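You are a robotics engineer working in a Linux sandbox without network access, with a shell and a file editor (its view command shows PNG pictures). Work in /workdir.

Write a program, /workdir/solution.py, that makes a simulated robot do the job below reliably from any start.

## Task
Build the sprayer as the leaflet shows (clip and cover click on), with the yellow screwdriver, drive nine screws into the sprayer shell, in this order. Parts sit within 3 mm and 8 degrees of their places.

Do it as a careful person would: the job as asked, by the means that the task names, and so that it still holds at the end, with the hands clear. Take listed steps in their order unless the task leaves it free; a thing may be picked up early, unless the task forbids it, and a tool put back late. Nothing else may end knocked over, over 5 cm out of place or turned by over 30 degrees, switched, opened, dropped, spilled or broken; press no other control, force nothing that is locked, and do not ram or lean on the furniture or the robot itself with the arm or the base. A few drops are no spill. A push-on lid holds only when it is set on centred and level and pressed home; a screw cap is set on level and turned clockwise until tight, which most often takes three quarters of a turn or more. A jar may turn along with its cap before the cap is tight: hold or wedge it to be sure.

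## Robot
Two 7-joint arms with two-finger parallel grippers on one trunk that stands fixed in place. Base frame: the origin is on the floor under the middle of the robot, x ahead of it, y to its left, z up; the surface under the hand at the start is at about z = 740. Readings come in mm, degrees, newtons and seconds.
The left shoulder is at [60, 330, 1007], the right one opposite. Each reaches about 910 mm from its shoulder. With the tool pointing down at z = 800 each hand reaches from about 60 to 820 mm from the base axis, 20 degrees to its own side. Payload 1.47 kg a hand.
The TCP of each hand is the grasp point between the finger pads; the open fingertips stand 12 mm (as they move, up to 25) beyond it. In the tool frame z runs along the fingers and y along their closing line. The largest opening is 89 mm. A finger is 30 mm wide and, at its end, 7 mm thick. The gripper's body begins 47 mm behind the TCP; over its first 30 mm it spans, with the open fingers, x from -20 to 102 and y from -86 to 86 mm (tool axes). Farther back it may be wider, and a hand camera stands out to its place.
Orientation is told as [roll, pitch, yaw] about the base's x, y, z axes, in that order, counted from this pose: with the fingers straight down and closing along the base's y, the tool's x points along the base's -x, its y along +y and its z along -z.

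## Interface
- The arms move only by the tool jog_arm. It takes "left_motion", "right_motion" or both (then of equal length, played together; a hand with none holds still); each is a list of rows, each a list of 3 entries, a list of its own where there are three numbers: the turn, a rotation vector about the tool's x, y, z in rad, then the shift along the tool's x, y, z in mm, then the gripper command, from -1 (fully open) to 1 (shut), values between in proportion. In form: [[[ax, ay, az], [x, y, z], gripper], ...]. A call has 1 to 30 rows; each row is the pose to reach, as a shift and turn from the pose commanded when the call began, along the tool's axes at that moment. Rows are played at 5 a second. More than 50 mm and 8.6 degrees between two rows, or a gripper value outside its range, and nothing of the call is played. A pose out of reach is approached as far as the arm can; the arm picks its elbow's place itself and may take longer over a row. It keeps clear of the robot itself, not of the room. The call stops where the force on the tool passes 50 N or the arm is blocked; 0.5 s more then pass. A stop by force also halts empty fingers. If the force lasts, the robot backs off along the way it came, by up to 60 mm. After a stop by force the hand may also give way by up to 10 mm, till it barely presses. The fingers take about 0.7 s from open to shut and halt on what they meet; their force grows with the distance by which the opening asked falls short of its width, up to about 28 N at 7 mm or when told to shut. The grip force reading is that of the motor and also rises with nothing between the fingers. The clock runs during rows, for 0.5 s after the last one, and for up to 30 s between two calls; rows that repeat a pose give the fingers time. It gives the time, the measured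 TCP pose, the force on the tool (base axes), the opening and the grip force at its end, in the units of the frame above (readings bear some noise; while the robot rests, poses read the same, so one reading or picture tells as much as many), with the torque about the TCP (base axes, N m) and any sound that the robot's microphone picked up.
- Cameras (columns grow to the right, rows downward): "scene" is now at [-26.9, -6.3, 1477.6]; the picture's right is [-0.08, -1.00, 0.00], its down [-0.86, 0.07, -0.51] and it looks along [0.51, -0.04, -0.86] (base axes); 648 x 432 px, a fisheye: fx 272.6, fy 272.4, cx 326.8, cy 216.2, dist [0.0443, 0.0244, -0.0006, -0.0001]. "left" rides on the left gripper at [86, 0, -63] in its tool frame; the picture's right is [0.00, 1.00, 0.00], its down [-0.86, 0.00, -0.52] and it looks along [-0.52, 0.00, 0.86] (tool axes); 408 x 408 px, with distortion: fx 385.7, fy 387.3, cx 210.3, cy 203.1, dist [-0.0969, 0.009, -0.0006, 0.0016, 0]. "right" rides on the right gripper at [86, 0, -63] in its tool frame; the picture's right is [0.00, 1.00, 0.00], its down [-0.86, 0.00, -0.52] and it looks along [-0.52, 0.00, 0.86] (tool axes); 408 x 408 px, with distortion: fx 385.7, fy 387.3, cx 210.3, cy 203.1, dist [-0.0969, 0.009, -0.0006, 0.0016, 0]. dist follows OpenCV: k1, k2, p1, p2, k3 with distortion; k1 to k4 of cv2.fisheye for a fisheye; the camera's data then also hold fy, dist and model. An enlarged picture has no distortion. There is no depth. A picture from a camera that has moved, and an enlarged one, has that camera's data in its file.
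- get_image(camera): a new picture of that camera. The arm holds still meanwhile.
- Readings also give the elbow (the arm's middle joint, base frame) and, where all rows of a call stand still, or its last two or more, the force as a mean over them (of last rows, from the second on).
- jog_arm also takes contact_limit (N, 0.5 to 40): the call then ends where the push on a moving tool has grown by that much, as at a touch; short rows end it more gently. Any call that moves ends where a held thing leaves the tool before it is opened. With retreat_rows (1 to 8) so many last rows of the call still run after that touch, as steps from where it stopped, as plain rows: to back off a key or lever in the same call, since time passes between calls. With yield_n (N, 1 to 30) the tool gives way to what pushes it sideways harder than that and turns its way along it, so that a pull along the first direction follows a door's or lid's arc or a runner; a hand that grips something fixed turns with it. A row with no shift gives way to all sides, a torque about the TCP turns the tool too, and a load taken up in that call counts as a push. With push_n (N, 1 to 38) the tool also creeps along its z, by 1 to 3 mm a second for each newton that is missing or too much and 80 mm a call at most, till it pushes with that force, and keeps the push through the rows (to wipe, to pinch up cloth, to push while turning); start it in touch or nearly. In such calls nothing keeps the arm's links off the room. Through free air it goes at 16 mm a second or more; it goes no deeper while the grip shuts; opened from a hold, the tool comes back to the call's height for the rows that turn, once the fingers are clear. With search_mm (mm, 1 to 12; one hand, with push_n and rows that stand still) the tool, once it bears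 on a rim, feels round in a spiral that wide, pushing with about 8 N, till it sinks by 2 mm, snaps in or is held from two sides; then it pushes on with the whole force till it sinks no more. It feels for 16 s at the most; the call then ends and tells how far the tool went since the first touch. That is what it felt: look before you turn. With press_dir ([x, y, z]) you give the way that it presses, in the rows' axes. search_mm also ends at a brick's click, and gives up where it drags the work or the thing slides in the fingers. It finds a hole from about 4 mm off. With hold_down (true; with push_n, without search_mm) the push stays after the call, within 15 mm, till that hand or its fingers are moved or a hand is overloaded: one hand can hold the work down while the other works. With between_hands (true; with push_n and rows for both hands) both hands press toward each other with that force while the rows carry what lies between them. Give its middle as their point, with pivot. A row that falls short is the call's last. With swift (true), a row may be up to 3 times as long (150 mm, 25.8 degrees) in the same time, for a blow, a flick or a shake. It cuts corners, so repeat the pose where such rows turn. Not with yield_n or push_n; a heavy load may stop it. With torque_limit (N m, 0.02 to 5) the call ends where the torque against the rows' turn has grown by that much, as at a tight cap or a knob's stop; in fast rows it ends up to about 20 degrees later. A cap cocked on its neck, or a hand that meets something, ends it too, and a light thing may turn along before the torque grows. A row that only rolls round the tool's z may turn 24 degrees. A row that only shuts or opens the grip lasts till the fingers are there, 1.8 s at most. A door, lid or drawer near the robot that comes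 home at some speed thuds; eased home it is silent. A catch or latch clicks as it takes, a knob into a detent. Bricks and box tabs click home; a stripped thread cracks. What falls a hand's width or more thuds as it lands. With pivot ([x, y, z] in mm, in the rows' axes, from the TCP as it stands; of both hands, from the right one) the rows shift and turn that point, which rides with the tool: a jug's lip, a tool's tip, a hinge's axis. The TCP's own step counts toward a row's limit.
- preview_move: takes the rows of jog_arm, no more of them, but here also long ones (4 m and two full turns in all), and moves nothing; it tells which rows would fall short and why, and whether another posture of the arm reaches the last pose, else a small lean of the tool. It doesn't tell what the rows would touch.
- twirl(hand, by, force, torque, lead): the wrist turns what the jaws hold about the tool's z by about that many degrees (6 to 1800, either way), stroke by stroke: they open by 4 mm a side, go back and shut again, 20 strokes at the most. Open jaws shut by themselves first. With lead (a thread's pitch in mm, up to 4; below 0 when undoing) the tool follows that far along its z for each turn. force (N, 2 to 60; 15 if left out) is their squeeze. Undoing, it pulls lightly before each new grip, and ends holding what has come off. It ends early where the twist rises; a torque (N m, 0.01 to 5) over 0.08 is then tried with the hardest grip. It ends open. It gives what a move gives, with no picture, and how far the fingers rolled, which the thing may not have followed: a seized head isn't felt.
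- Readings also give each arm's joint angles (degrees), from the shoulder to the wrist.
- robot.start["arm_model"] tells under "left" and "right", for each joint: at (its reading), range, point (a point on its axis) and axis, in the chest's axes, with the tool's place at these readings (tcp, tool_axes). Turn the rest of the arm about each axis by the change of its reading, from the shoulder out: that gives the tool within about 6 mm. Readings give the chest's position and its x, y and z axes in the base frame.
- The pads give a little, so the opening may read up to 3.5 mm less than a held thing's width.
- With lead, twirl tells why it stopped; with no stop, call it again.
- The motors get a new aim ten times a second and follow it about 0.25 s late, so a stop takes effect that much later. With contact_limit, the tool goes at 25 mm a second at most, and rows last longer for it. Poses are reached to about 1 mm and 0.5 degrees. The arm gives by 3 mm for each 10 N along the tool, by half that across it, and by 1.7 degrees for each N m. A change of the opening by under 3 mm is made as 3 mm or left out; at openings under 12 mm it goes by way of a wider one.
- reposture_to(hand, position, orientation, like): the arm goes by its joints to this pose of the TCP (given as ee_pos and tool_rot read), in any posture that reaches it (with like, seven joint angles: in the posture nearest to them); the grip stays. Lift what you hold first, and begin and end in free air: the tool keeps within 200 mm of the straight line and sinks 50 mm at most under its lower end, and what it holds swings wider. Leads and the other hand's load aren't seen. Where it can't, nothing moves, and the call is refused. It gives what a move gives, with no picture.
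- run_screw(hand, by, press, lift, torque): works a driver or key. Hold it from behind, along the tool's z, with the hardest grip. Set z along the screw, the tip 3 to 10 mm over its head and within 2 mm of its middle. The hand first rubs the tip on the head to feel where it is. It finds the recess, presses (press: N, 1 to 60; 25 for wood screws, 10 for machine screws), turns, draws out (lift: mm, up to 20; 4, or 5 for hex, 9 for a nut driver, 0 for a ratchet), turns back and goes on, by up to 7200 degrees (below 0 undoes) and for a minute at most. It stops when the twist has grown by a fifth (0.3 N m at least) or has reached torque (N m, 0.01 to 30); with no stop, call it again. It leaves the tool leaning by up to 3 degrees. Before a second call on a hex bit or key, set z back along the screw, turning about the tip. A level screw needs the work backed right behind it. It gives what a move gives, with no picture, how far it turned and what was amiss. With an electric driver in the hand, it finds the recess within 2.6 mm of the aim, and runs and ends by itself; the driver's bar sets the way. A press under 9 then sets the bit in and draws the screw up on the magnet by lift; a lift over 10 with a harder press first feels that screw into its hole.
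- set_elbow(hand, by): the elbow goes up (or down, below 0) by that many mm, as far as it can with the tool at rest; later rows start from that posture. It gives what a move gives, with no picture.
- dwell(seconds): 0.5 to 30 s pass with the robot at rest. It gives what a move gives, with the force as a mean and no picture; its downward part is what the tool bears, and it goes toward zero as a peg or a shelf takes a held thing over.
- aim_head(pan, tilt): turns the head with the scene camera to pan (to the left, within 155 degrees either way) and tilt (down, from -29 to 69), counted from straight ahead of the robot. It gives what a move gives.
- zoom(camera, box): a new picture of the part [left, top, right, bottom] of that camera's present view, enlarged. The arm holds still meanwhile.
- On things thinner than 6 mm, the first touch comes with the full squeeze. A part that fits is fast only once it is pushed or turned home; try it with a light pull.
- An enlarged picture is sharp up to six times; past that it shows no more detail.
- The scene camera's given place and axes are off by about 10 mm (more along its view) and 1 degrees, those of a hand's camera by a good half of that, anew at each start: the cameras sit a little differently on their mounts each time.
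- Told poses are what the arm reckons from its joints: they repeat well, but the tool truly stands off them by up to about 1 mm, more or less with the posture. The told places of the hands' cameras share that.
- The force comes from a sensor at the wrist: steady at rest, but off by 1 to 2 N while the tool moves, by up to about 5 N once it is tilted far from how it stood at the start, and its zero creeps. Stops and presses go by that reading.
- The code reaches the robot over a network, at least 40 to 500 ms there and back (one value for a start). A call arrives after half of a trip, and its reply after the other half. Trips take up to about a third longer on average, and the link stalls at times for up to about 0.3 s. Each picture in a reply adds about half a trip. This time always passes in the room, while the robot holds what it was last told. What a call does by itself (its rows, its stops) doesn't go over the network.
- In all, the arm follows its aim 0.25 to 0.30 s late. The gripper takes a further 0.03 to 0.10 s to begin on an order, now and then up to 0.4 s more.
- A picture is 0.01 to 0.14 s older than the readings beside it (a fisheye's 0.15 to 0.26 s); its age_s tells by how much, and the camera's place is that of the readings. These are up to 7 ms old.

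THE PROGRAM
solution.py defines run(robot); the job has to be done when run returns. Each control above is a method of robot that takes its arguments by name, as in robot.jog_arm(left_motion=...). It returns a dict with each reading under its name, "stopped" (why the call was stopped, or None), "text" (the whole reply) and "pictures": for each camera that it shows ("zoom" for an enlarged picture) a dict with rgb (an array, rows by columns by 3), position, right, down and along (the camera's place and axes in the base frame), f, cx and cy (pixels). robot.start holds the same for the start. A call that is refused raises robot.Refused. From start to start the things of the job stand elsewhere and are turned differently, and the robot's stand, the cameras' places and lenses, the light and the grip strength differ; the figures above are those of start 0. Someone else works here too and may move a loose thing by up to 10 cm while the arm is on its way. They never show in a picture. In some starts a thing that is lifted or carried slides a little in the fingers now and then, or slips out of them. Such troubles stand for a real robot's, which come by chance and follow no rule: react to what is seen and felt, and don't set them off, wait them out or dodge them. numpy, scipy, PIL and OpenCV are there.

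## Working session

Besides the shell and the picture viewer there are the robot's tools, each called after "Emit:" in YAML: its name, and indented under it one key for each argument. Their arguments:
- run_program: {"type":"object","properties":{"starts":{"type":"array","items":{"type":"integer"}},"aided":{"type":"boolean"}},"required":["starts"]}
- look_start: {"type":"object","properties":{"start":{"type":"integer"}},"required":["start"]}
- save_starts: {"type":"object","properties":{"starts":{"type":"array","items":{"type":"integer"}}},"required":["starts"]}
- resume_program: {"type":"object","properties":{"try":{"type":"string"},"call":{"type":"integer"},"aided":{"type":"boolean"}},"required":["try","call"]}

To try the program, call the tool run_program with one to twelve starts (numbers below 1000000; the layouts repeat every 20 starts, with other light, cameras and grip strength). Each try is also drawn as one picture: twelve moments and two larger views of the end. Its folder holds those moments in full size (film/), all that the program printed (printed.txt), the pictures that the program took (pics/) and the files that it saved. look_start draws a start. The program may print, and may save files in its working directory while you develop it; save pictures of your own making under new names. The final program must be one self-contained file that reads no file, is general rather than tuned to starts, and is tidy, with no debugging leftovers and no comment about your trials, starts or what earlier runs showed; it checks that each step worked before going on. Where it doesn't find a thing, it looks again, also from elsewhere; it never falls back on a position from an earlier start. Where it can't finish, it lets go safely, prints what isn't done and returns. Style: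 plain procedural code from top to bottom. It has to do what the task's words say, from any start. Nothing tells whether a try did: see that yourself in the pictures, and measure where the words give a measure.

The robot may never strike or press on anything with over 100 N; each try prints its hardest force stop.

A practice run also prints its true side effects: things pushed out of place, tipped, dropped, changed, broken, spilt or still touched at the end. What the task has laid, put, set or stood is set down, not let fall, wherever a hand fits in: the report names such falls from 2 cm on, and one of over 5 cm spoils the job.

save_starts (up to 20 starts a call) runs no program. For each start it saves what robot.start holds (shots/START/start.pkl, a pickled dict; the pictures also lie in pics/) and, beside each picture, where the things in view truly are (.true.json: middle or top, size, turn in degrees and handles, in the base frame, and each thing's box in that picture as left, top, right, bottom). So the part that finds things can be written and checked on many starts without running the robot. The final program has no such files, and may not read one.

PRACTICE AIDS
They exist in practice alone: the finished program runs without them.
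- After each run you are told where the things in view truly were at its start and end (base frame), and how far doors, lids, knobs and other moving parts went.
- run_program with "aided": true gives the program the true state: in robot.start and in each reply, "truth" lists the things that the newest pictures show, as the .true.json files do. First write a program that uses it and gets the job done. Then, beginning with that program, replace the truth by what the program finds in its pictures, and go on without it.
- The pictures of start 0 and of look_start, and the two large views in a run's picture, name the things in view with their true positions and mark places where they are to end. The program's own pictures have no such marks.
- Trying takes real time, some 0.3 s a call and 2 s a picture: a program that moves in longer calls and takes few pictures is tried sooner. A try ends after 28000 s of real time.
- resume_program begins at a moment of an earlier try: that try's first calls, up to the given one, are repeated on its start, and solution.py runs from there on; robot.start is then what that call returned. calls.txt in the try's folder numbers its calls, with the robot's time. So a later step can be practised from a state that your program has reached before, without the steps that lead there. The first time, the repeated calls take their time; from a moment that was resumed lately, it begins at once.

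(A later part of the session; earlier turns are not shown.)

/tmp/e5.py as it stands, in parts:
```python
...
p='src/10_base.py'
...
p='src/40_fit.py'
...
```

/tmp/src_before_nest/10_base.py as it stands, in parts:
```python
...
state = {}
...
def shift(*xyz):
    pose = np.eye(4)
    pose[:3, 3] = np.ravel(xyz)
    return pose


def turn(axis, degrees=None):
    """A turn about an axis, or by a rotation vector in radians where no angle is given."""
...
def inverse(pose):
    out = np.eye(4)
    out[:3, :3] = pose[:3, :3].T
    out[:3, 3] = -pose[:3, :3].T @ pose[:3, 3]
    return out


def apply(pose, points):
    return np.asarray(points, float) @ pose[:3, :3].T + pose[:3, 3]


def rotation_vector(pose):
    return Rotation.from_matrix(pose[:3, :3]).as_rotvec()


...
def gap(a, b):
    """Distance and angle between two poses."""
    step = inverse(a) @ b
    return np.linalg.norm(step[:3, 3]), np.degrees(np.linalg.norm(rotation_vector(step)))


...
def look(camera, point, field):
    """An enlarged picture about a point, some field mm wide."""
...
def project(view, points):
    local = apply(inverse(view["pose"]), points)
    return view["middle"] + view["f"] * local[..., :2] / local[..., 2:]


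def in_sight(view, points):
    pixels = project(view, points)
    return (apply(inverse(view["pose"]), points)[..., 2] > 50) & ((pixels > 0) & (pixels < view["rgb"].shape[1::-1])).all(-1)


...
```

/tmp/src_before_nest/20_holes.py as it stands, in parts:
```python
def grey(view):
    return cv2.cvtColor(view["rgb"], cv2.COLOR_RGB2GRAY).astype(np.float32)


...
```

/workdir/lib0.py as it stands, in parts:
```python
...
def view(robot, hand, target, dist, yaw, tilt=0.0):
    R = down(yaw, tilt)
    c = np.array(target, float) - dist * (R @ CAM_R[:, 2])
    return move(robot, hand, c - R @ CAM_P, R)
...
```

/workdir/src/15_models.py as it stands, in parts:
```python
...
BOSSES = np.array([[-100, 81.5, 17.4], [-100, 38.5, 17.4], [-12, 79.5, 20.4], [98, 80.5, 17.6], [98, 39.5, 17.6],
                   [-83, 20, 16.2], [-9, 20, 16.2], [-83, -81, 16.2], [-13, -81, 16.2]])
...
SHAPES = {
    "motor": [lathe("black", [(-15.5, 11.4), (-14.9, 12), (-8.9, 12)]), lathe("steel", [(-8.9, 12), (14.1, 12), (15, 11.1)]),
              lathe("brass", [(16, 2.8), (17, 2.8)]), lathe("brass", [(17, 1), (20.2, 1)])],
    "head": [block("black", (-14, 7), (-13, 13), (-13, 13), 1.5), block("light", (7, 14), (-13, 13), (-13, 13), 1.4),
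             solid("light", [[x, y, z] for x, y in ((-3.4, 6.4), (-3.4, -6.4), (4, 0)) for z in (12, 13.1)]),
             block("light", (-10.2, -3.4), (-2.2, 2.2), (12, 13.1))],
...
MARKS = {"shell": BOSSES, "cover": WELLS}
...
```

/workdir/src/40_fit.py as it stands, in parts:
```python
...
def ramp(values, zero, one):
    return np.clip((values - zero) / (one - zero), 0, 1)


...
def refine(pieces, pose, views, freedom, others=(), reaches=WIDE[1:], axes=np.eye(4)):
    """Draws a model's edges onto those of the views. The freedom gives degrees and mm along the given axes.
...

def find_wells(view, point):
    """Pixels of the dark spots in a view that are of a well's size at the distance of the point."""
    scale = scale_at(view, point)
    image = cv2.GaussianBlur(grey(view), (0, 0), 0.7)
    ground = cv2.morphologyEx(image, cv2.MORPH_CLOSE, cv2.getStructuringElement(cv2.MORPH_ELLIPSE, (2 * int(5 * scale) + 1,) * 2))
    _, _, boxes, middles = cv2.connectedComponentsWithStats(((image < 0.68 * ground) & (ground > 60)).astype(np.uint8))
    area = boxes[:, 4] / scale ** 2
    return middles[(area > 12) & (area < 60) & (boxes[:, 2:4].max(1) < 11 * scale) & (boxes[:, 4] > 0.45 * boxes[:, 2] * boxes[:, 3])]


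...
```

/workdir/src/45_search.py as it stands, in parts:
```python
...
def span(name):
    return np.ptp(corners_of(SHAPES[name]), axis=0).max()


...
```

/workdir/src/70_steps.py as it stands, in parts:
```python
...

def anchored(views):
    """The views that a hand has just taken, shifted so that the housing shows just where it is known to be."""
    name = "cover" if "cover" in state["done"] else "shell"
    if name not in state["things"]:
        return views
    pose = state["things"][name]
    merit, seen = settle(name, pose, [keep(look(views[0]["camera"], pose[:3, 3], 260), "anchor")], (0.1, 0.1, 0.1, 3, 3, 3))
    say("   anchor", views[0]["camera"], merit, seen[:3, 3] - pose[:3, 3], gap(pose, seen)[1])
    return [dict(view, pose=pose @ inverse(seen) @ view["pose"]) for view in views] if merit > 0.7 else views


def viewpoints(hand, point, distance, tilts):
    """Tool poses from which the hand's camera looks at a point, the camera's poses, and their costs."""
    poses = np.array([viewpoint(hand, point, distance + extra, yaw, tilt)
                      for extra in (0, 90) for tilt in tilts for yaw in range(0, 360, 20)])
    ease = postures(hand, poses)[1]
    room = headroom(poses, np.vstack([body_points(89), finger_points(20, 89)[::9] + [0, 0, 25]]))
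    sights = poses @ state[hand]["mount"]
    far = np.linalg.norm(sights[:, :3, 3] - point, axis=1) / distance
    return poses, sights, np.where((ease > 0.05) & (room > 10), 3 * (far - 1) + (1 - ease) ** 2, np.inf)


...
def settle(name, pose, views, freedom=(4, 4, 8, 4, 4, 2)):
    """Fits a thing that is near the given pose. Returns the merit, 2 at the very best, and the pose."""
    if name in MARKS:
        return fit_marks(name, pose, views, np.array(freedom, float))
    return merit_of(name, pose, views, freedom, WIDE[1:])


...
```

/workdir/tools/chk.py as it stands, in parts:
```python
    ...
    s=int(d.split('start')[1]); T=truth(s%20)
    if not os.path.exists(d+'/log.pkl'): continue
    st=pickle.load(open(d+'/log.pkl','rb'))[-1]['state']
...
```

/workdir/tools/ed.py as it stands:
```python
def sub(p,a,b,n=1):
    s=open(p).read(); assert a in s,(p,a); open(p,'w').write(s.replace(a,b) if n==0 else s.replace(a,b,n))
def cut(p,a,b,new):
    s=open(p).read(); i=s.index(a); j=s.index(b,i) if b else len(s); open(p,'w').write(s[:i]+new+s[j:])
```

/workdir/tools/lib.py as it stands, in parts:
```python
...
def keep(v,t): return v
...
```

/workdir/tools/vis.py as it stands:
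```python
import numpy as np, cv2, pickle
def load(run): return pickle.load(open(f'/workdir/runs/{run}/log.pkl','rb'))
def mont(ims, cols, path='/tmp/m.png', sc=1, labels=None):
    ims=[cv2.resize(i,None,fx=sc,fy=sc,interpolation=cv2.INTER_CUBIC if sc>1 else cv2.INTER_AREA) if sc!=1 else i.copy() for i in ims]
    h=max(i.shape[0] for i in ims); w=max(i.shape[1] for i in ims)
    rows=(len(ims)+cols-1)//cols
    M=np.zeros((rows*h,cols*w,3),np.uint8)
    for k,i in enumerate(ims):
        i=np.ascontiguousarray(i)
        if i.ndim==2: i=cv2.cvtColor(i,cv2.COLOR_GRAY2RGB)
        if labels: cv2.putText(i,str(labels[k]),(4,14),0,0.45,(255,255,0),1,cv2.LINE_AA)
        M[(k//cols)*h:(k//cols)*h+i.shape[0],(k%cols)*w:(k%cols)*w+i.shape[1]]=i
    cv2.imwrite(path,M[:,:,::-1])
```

View /tmp/m.png

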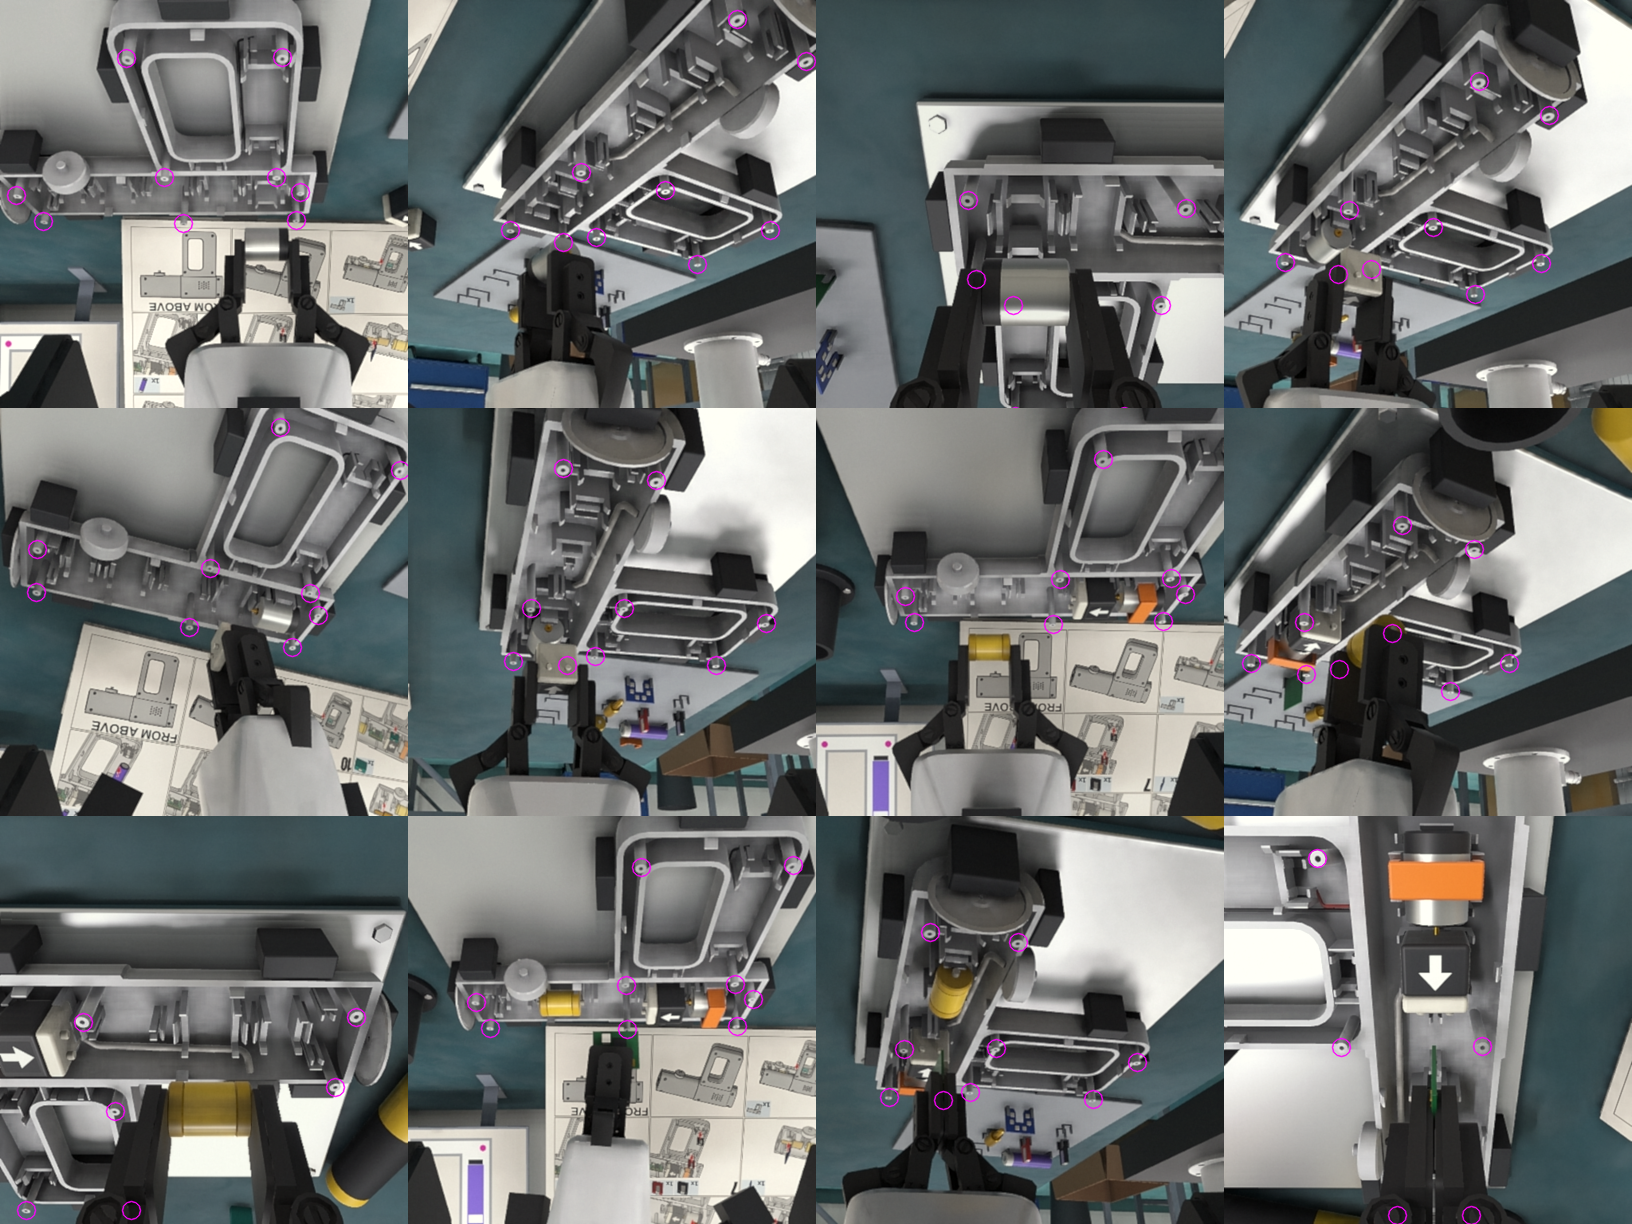

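```bash
cd /workdir; cat > /tmp/a2.py <<'E'
exec(open('/workdir/tools/lib.py').read())
data=pickle.load(open('/tmp/a.pkl','rb'))
def boss_shift(view, pose):
    """By how much the shell's bosses show off their places in a view, and how many of them bear that out."""
    line = np.arange(-2.4, 2.5, 0.4)
    disc = np.array([(x, y, 0) for x in line for y in line if np.hypot(x, y) < 2.4])
    pattern = ramp(np.linalg.norm(disc, axis=1), 0.5, 1.5)
    pattern = (pattern - pattern.mean()) / np.linalg.norm(pattern - pattern.mean())
    line = np.arange(-4, 4.1, 0.25)
    shifts = np.stack(np.meshgrid(line, line, [-2, -1, 0, 1, 2]), -1).reshape(-1, 3) @ view["pose"][:3, :3].T
    votes = np.zeros(len(shifts)); per=[]
    for boss in apply(pose, BOSSES):
        if in_sight(view, boss):
            pixels = project(view, boss + shifts[:, None] + disc).astype(np.float32)
            seen = cv2.remap(grey(view), pixels[..., 0], pixels[..., 1], cv2.INTER_CUBIC)
            seen -= seen.mean(1, keepdims=True)
            v = np.maximum(seen @ pattern / (np.linalg.norm(seen, axis=1) + 10), 0) ** 2
            votes += v; per.append(v)
    votes -= 0.004*np.linalg.norm(shifts,axis=1)**2
    k=votes.argmax()
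    second=votes[np.linalg.norm((shifts-shifts[k])@view['pose'][:3,:2],axis=1)>2].max()
    return shifts[k], votes[k], second, np.array([p[k] for p in per])
for d,m,A in data:
    name=m['load']['name']
    if name=='driver': continue
    for v in A:
        s,vt,sec,per=boss_shift(v,m['things']['shell'])
        print(d,name,v['camera'],s@v['pose'][:3,:3],'%.2f %.2f'%(vt,sec),per)
E
python3 /tmp/a2.py
```

```text
035_start11 motor right [-0.25  0.25  1.  ] 3.65 0.95 [0.44 0.01 0.46 0.14 0.21 0.18 0.6  0.75 0.87]
035_start11 motor right [-0.5  0.5 -0. ] 3.85 1.02 [0.35 0.   0.74 0.82 0.81 0.18 0.68 0.   0.27]
035_start11 motor left [-0.75  0.25  0.  ] 2.61 0.39 [0.84 0.09 0.84 0.01 0.83]
035_start11 head right [-0.75  0.5  -0.  ] 3.20 1.16 [0.08 0.1  0.75 0.84 0.84 0.02 0.43 0.   0.13]
035_start11 head right [-0.5 -0.   1. ] 5.14 0.72 [0.11 0.66 0.38 0.27 0.61 0.76 0.78 0.74 0.82]
035_start11 head right [-0.75  0.5  -0.  ] 3.33 1.26 [0.08 0.   0.66 0.72 0.8  0.24 0.61 0.02 0.2 ]
035_start11 head left [-0.75  0.25 -0.  ] 1.79 0.34 [0.   0.03 0.88 0.   0.88]
035_start11 clip right [ 0.25 -0.    2.  ] 1.05 0.53 [0.11 0.17 0.   0.   0.   0.15 0.01 0.41 0.23]
035_start11 clip right [-0.75  0.25  0.  ] 1.59 0.29 [0.76 0.83]
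035_start11 clip left [0. 0. 0.] 0.00 -0.02 []
035_start11 clip left [-0.    0.25 -1.  ] 3.76 0.76 [0.84 0.75 0.04 0.01 0.3  0.82 0.42 0.45 0.14]
035_start11 clip left [0.  0.5 0. ] 5.76 0.80 [0.65 0.85 0.41 0.26 0.5  0.8  0.8  0.75 0.74]
035_start11 clip left [0. 0. 0.] 4.50 0.80 [0.84 0.85 0.36 0.07 0.17 0.84 0.52 0.6  0.24]
035_start11 clip right [-1.    0.25  0.  ] 3.76 0.47 [0.67 0.64 0.78 0.85 0.83]
035_start11 filter right [-0.75  0.    1.  ] 2.43 0.69 [0.01 0.05 0.44 0.11 0.26 0.27 0.58 0.72]
035_start11 filter right [-0.5   0.75 -1.  ] 2.02 1.18 [0.02 0.15 0.25 0.73 0.86 0.   0.   0.01 0.01]
035_start11 filter left [-0.5  -0.25 -0.  ] 3.45 0.45 [0.91 0.68 0.62 0.85 0.36 0.03]
035_start11 green right [-0.75  0.    1.  ] 2.72 0.83 [0.   0.46 0.05 0.   0.04 0.32 0.48 0.64 0.72]
035_start11 green right [-0.75  0.5  -0.  ] 2.73 1.48 [0.04 0.03 0.45 0.52 0.65 0.19 0.57 0.07 0.21]
035_start11 green left [0. 0. 0.] 2.47 0.34 [0.76 0.   0.   0.88 0.83]
035_start11 jet right [-0.25 -0.25  1.  ] 1.65 0.43 [0.45 0.   0.12 0.28 0.8 ]
035_start11 jet right [-0.25  0.5   0.  ] 1.68 1.05 [0.   0.04 0.22 0.66 0.71 0.01 0.   0.03 0.02]
035_start11 jet left [-0.5 -0.  -0. ] 1.47 0.31 [0.77 0.7 ]
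035_start11 lamp left [-0.75 -0.25  0.  ] 1.75 0.61 [0.29 0.03 0.   0.64 0.79]
035_start11 lamp left [-0.75  0.25  0.  ] 3.47 0.69 [0.86 0.79 0.17 0.02 0.83 0.8  0.  ]
035_start11 lamp right [0.   0.25 0.  ] 2.27 0.31 [0.78 0.   0.87 0.63]
035_start11 black left [-0.5 -0.5 -1. ] 1.69 1.03 [0.   0.15 0.   0.   0.18 0.06 0.15 0.57 0.57]
035_start11 black left [-0.75 -0.    0.  ] 3.31 0.80 [0.51 0.73 0.31 0.14 0.   0.58 0.3  0.74 0.  ]
035_start11 black right [-0.25  0.25  0.  ] 1.64 0.30 [0.77 0.02 0.85]
035_start11 red left [-0.75 -0.25  0.  ] 2.61 1.28 [0.52 0.02 0.   0.   0.01 0.31 0.17 0.76 0.84]
035_start11 red left [-0.75  0.25 -1.  ] 3.92 1.11 [0.84 0.79 0.55 0.   0.   0.7  0.47 0.48 0.08]
035_start11 red right [-0.25  0.    0.  ] 3.84 0.71 [0.82 0.87 0.82 0.71 0.62]
035_start11 cell right [-0.5  0.   0. ] 1.77 0.96 [0.02 0.03 0.01 0.   0.   0.   0.18 0.81 0.72]
035_start11 cell right [-0.5   0.25  0.  ] 2.64 0.83 [0.16 0.02 0.73 0.24 0.77 0.03 0.69]
035_start11 cell left [-0.25  0.25  0.  ] 3.15 0.77 [0.78 0.8  0.88 0.   0.7 ]
035_start11 switch right [-0.5 -0.5  1. ] 2.42 0.78 [0.26 0.15 0.02 0.   0.08 0.21 0.48 0.51 0.71]
035_start11 switch right [0.  0.5 0. ] 3.21 0.75 [0.01 0.07 0.36 0.75 0.83 0.26 0.73 0.   0.19]
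035_start11 switch left [0.   0.25 0.  ] 3.37 0.45 [0.88 0.87 0.77 0.84 0.  ]
035_start11 cover left [-0.5  -0.25  0.  ] 1.83 0.54 [0.   0.   0.   0.25 0.07 0.   0.02 0.78 0.71]
035_start11 cover left [-0.5  -0.25 -0.  ] 2.87 0.58 [0.76 0.85 0.07 0.   0.   0.51 0.   0.67 0.01]
035_start12 motor right [0.  0.5 1. ] 2.84 0.86 [0.12 0.21 0.   0.   0.   0.39 0.45 0.85 0.83]
035_start12 motor right [-0.25  0.5  -1.  ] 2.79 1.09 [0.24 0.   0.63 0.76 0.24 0.78 0.06 0.1 ]
035_start12 motor left [ 0.5 -0.5  0. ] 3.11 0.54 [0.87 0.   0.8  0.01 0.86 0.56 0.  ]
035_start12 head right [-0.5   0.75  0.  ] 2.66 0.85 [0.17 0.01 0.55 0.64 0.71 0.03 0.44 0.08 0.04]
035_start12 head right [-0.    0.25  1.  ] 5.21 0.67 [0.3  0.71 0.26 0.33 0.5  0.81 0.86 0.67 0.78]
035_start12 head left [-0.25 -0.5  -0.  ] 1.94 0.41 [0.2  0.05 0.79 0.03 0.88]
035_start12 clip right [-0.  0.  1.] 1.60 0.25 [0.85 0.75]
035_start12 clip right [-0.    0.75  0.  ] 0.85 0.39 [0.02 0.22 0.61]
035_start12 clip left [-2.25 -1.75  0.  ] 0.52 0.48 [0.07 0.03 0.12 0.   0.16 0.06 0.12]
035_start12 clip right [0.25 0.5  0.  ] 2.59 0.89 [0.4  0.18 0.83 0.28 0.75 0.   0.14]
035_start12 clip right [ 0.25  0.25 -0.  ] 5.27 0.83 [0.53 0.54 0.86 0.85 0.59 0.88 0.35 0.67]
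035_start12 clip left [-0.25 -0.5  -0.  ] 2.44 0.45 [0.   0.03 0.72 0.88 0.82]
035_start12 filter right [ 0.    0.75 -2.  ] 2.29 1.03 [0.23 0.09 0.25 0.79 0.82 0.1  0.02 0.   0.  ]
035_start12 filter right [ 0.75 -0.5   2.  ] 1.59 0.82 [0.   0.23 0.02 0.   0.   0.31 0.26 0.79]
035_start12 filter left [ 0.  -0.5 -0. ] 2.94 0.79 [0.81 0.84 0.89 0.14 0.25 0.01]
035_start12 green left [ 0.25 -0.5   0.  ] 3.91 0.96 [0.43 0.62 0.1  0.   0.   0.63 0.63 0.66 0.85]
035_start12 green left [ 0.5  -1.25  1.  ] 4.98 0.72 [0.66 0.85 0.66 0.41 0.   0.89 0.68 0.63 0.22]
035_start12 green right [-0.5   0.25  0.  ] 1.73 0.52 [0.04 0.04 0.82 0.01 0.83]
035_start12 jet right [ 0.5 -0.5  2. ] 1.36 0.83 [0.01 0.   0.08 0.42 0.87]
035_start12 jet right [-0.5   0.75 -0.  ] 1.61 1.02 [0.   0.   0.12 0.59 0.71 0.02 0.   0.04 0.14]
035_start12 jet left [ 0.75 -0.75  0.  ] 1.69 0.27 [0.85 0.84]
035_start12 lamp left [ 0.  -0.5  0. ] 1.85 0.69 [0.26 0.   0.   0.71 0.88]
035_start12 lamp left [ 0.75 -1.   -0.  ] 3.25 0.63 [0.86 0.4  0.21 0.91 0.88]
035_start12 lamp right [0. 0. 0.] 1.63 0.21 [0.76 0.11 0.76]
035_start12 black left [-0.25 -1.    1.  ] 1.76 1.02 [0.   0.17 0.   0.   0.   0.   0.2  0.59 0.81]
035_start12 black left [ 0.25 -0.75 -0.  ] 3.24 0.61 [0.66 0.47 0.   0.09 0.8  0.02 0.58 0.62]
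035_start12 black right [ 0.   -0.25 -0.  ] 1.72 0.32 [0.83 0.   0.89]
035_start12 red left [ 0.25 -0.75 -0.  ] 2.11 1.13 [0.   0.1  0.2  0.   0.   0.35 0.11 0.76 0.6 ]
035_start12 red left [ 0.5  -0.75  0.  ] 3.92 1.10 [0.52 0.73 0.45 0.14 0.   0.84 0.59 0.36 0.29]
035_start12 red right [ 0.25 -0.25  0.  ] 2.51 0.50 [0.87 0.88 0.1  0.67]
035_start12 cell right [0.5 0.5 1. ] 1.79 0.91 [0.   0.   0.16 0.   0.   0.   0.03 0.84 0.76]
035_start12 cell right [-1.   0.5  0. ] 2.52 0.57 [0.08 0.25 0.57 0.33 0.6  0.   0.69]
035_start12 cell left [ 0.25 -1.25 -0.  ] 2.86 0.66 [0.76 0.84 0.8  0.   0.46]
035_start12 switch right [0.5 0.5 2. ] 2.63 0.84 [0.02 0.31 0.19 0.   0.   0.34 0.11 0.78 0.89]
035_start12 switch right [-0.75  0.75  0.  ] 3.29 1.12 [0.03 0.   0.68 0.85 0.85 0.03 0.62 0.   0.24]
035_start12 switch left [ 1.25 -0.5  -0.  ] 3.29 0.55 [0.69 0.79 0.77 0.19 0.01 0.85 0.  ]
035_start12 cover left [ 0.5  -0.75  0.  ] 1.48 0.64 [0.01 0.04 0.   0.   0.   0.   0.   0.8  0.63]
035_start12 cover left [ 0.5 -1.   0. ] 2.87 0.46 [0.67 0.84 0.03 0.01 0.   0.73 0.   0.59 0.  ]
```

```bash
cd /workdir; python3 - <<'E'
exec(open('/workdir/tools/ed.py').read())
p='src/70_steps.py'
cut(p,'def anchored(views)','def viewpoints(hand','''def anchored(views):
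    """The views that a hand has just taken, shifted so that the open shell shows just where it is known to be."""
    if "shell" not in state["things"] or "cover" in state["done"]:
        return views
    pose = state["things"]["shell"]
    offset = boss_offset(keep(look(views[0]["camera"], pose[:3, 3], 260), "anchor"), pose)
    return [dict(view, pose=shift(-offset) @ view["pose"]) for view in views]


''')
sub('src/40_fit.py','''def find_wells(view''','''def boss_offset(view, pose):
    """By how much the shell's bosses show off their places in a view; zero where too few of them are made out."""
    line = np.arange(-2.4, 2.5, 0.4)
    disc = np.array([(x, y, 0) for x in line for y in line if np.hypot(x, y) < 2.4])
    pattern = ramp(np.linalg.norm(disc, axis=1), 0.5, 1.5)
    pattern = (pattern - pattern.mean()) / np.linalg.norm(pattern - pattern.mean())
    line = np.arange(-4, 4.1, 0.25)
    offsets = np.stack(np.meshgrid(line, line, line[8:-8:4]), -1).reshape(-1, 3) @ view["pose"][:3, :3].T
    votes, bosses = -0.01 * (offsets ** 2).sum(1), apply(pose, BOSSES)
    for boss in bosses[in_sight(view, bosses)]:
        pixels = project(view, boss + offsets[:, None] + disc).astype(np.float32)
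        seen = cv2.remap(grey(view), pixels[..., 0], pixels[..., 1], cv2.INTER_CUBIC)
        seen -= seen.mean(1, keepdims=True)
        votes += np.maximum(seen @ pattern / (np.linalg.norm(seen, axis=1) + 10), 0) ** 2
    say("   anchor", view["camera"], votes.max(), offsets[votes.argmax()])
    return offsets[votes.argmax()] * (votes.max() > 1.25)


def find_wells(view''')
E
cat > /tmp/a3.py <<'E'
exec(open('/workdir/tools/lib.py').read())
def say(*a): pass
for d in sorted(glob.glob('runs/035_*')):
    L=pickle.load(open(d+'/log.pkl','rb'))
    groups=[]
    for i,v in enumerate(L):
        if v['tag']=='anchor':
            j=i-1
            while L[j]['tag']==L[i-1]['tag'] and L[j]['camera']==v['camera'] and np.allclose(L[j]['pose'][:3,3],v['pose'][:3,3],atol=0.3) and (i-j<=(4 if L[j]['tag']=='cover' else 1)): j-=1
            groups.append((L[j+1:i],v))
        if v['tag']=='measure':
            m=v; load=m['load']; name=load['name']; T=m['tool']; pose=m['pose']; G=groups; groups=[]
            if name=='driver': continue
            out=[]
            for anch,own in ((0,0),(1,0),(1,1)):
                views=[]
                for vs,a in (G if own or name=='cover' else G[:-1]):
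                    off=boss_offset(a,m['things']['shell'])*anch
                    views+=[dict(x,pose=shift(-off)@x['pose']) for x in vs]
                starts = [T @ shift(x, 0, 15 + z) @ turn(Y, angle) @ shift(0, 0, -15) @ inverse(load["hold"]) for x, z, angle in ((0, 0, 0), (0, 4, 0), (4, 0, 0), (-4, 0, 0), *((0, 0, side * angle * 30 / span(name)) for angle in (12, 24) for side in (-1, 1)))]
                if name in MARKS: fits = [(f, 0.6 * me) for me, f in (settle(name, s, views, (4, 2, 0.05, 0.05, 4, 4)) for s in starts)]
                else: fits = [refine(SHAPES[name], s, views, np.array([2, 12, 2, 5, 1.5, 5]), axes=T) for s in starts]
                f, sh = max(fits, key=lambda pair: pair[1] - 0.005 * sum(gap(pair[0], pose)))
                out.append('%.2f %s %5.1f'%(sh,(f[:3,3]-pose[:3,3])@T[:3,:3],np.degrees(rotation_vector(inverse(T)@f@load['hold']))[1]))
            print(d[5:],'%-7s'%name,' | '.join(out))
E
python3 /tmp/a3.py
```

```text
035_start11 motor   0.88 [ 0.79  0.78 -0.49]   0.2 | 0.91 [0.21 0.75 0.19]   0.8 | 0.94 [0.38 1.   0.1 ]   1.6
035_start11 head    0.89 [-0.08  0.04 -0.98]   0.4 | 0.92 [-0.46  0.7  -0.39]   0.1 | 0.90 [-0.46  0.77 -0.39]   0.1
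035_start11 clip    0.89 [-0.93  0.01 -1.63]   0.4 | 0.89 [ 0.05  0.13 -1.89]   0.4 | 0.95 [ 0.4  -0.68 -2.24]   0.9
035_start11 clip    0.99 [ 1.21  1.02 -0.91]  -1.1 | 0.99 [ 1.3   1.03 -0.73]  -0.6 | 0.94 [ 1.3   1.08 -0.74]  -0.1
035_start11 filter  0.93 [-0.2   0.32 -0.53]  -7.3 | 0.83 [-0.51 -0.08 -0.09]   2.4 | 0.87 [-0.56  0.01 -0.09]  -0.5
035_start11 green   0.96 [ 0.52 -0.01 -0.82]   0.3 | 0.98 [ 1.3  -0.66 -0.98]   0.1 | 0.98 [ 1.3  -0.66 -0.96]  -0.0
035_start11 jet     0.82 [ 0.07 -0.67  0.94]   0.1 | 0.87 [ 0.21 -0.41  0.8 ]   0.1 | 0.90 [ 0.19 -0.28  0.8 ]   0.1
035_start11 lamp    0.86 [-0.58  0.3  -0.45]  -0.2 | 0.81 [ 0.25 -0.17 -0.46]  -0.1 | 0.81 [ 0.22  0.05 -0.39]  -0.2
035_start11 black   0.87 [0.29 1.04 0.21]  -1.3 | 0.88 [1.18 0.28 0.05]  -1.6 | 0.85 [1.14 0.56 0.06]  -1.4
035_start11 red     0.91 [-0.57  0.64  0.02]   0.1 | 0.97 [ 0.66 -0.07  0.1 ]  -0.1 | 0.94 [0.59 0.12 0.05]  -0.7
035_start11 cell    0.85 [ 0.55 -1.3  -0.07]   0.3 | 0.86 [ 0.06 -1.16  0.17]   0.3 | 0.89 [ 0.1 -0.5 -0.1]   0.1
035_start11 switch  0.80 [ 1.   -0.42 -0.51]  -2.9 | 0.90 [ 1.   -0.04 -0.62]  -0.2 | 0.80 [ 0.87 -0.11 -0.72]   0.6
035_start11 cover   0.72 [-1.    0.3   0.27]  -0.2 | 0.72 [-0.52 -0.22  0.14]  -0.2 | 0.72 [-0.52 -0.22  0.14]  -0.2
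035_start12 motor   0.87 [-0.21 -1.   -2.03]  -5.7 | 0.91 [-0.51 -0.98 -1.57]  -3.0 | 0.81 [-0.3  -0.56 -1.62]  -4.2
035_start12 head    0.87 [-0.22  0.77 -0.97]  -1.4 | 0.74 [-0.09  0.66 -0.33]  -2.7 | 0.79 [-0.36  0.63 -0.6 ]  -0.1
035_start12 clip    0.85 [1.31 0.56 0.51]   0.3 | 0.84 [1.29 0.53 0.51]   0.2 | 0.82 [1.69 0.61 0.77]  -1.5
035_start12 clip    0.00 [0.06 0.3  0.2 ]   0.0 | 0.00 [0.06 0.3  0.2 ]   0.0 | 0.97 [ 0.49  0.65 -0.19]   0.3
035_start12 filter  0.96 [-1.17 -0.58 -0.45]   2.5 | 0.98 [-0.38  0.28 -0.47]   1.4 | 0.97 [-0.39  0.29 -0.45]   3.6
035_start12 green   0.94 [ 1.14 -0.56  0.42]  -0.5 | 0.90 [ 1.13  0.02 -0.4 ]  -0.6 | 0.92 [ 1.12  0.13 -0.45]  -0.5
035_start12 jet     0.74 [ 0.61 -0.92 -0.45]  -0.4 | 0.86 [-0.   -0.91 -0.68]  -0.2 | 0.78 [-0.27 -0.62 -0.93]   0.4
035_start12 lamp    0.92 [ 1.18 -0.62  0.96]  -0.2 | 0.92 [ 0.47 -0.89 -0.17]  -0.1 | 0.93 [ 0.47 -0.88 -0.16]  -0.1
035_start12 black   0.98 [ 1.18 -0.97  1.64]   0.7 | 0.98 [ 0.77 -1.21  0.38]   0.6 | 0.92 [ 0.83 -1.04  0.34]  -0.1
035_start12 red     0.94 [-0.12 -0.9   1.01]  -0.1 | 0.96 [-0.82 -0.67  0.17]   0.3 | 0.77 [-0.7  -0.89  0.23]   0.2
035_start12 cell    0.87 [-0.8  -0.55 -0.44]  -0.3 | 0.92 [-1.66  0.02 -0.14]  -0.1 | 0.87 [-1.61  0.09 -0.13]  -0.3
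035_start12 switch  0.82 [ 1.16 -1.38 -2.59]  -1.2 | 0.86 [ 0.6  -1.9  -2.15]  -0.8 | 0.69 [ 0.62 -1.99 -2.18]  -0.8
035_start12 cover   0.96 [ 1.22 -1.13  1.51]  -0.0 | 0.96 [ 0.62 -0.68  0.55]  -0.1 | 0.96 [ 0.62 -0.68  0.55]  -0.1
```

```bash
cd /workdir && ls src tools && cat tools/build.sh && wc -l src/*.py && cat /tmp/main.py
```

```text
src:
10_base.py
12_solids.py
15_models.py
20_holes.py
30_calibrate.py
40_fit.py
45_search.py
50_bench.py
60_plan.py
70_steps.py
80_run.py
dev.py

tools:
build.sh
chk.py
ed.py
geo.py
lib.py
mont.py
summ.py
truth.py
vis.py
#!/bin/bash
cd /workdir; cat src/[0-9]*.py src/dev.py ${1:-/tmp/main.py} > solution.py; python3 -m py_compile solution.py && echo built
   424 src/10_base.py
    72 src/12_solids.py
   116 src/15_models.py
    27 src/20_holes.py
   143 src/30_calibrate.py
   178 src/40_fit.py
   135 src/45_search.py
   264 src/50_bench.py
   238 src/60_plan.py
   578 src/70_steps.py
    58 src/80_run.py
    48 src/dev.py
  2281 total
def run(robot):
    job(robot)
```

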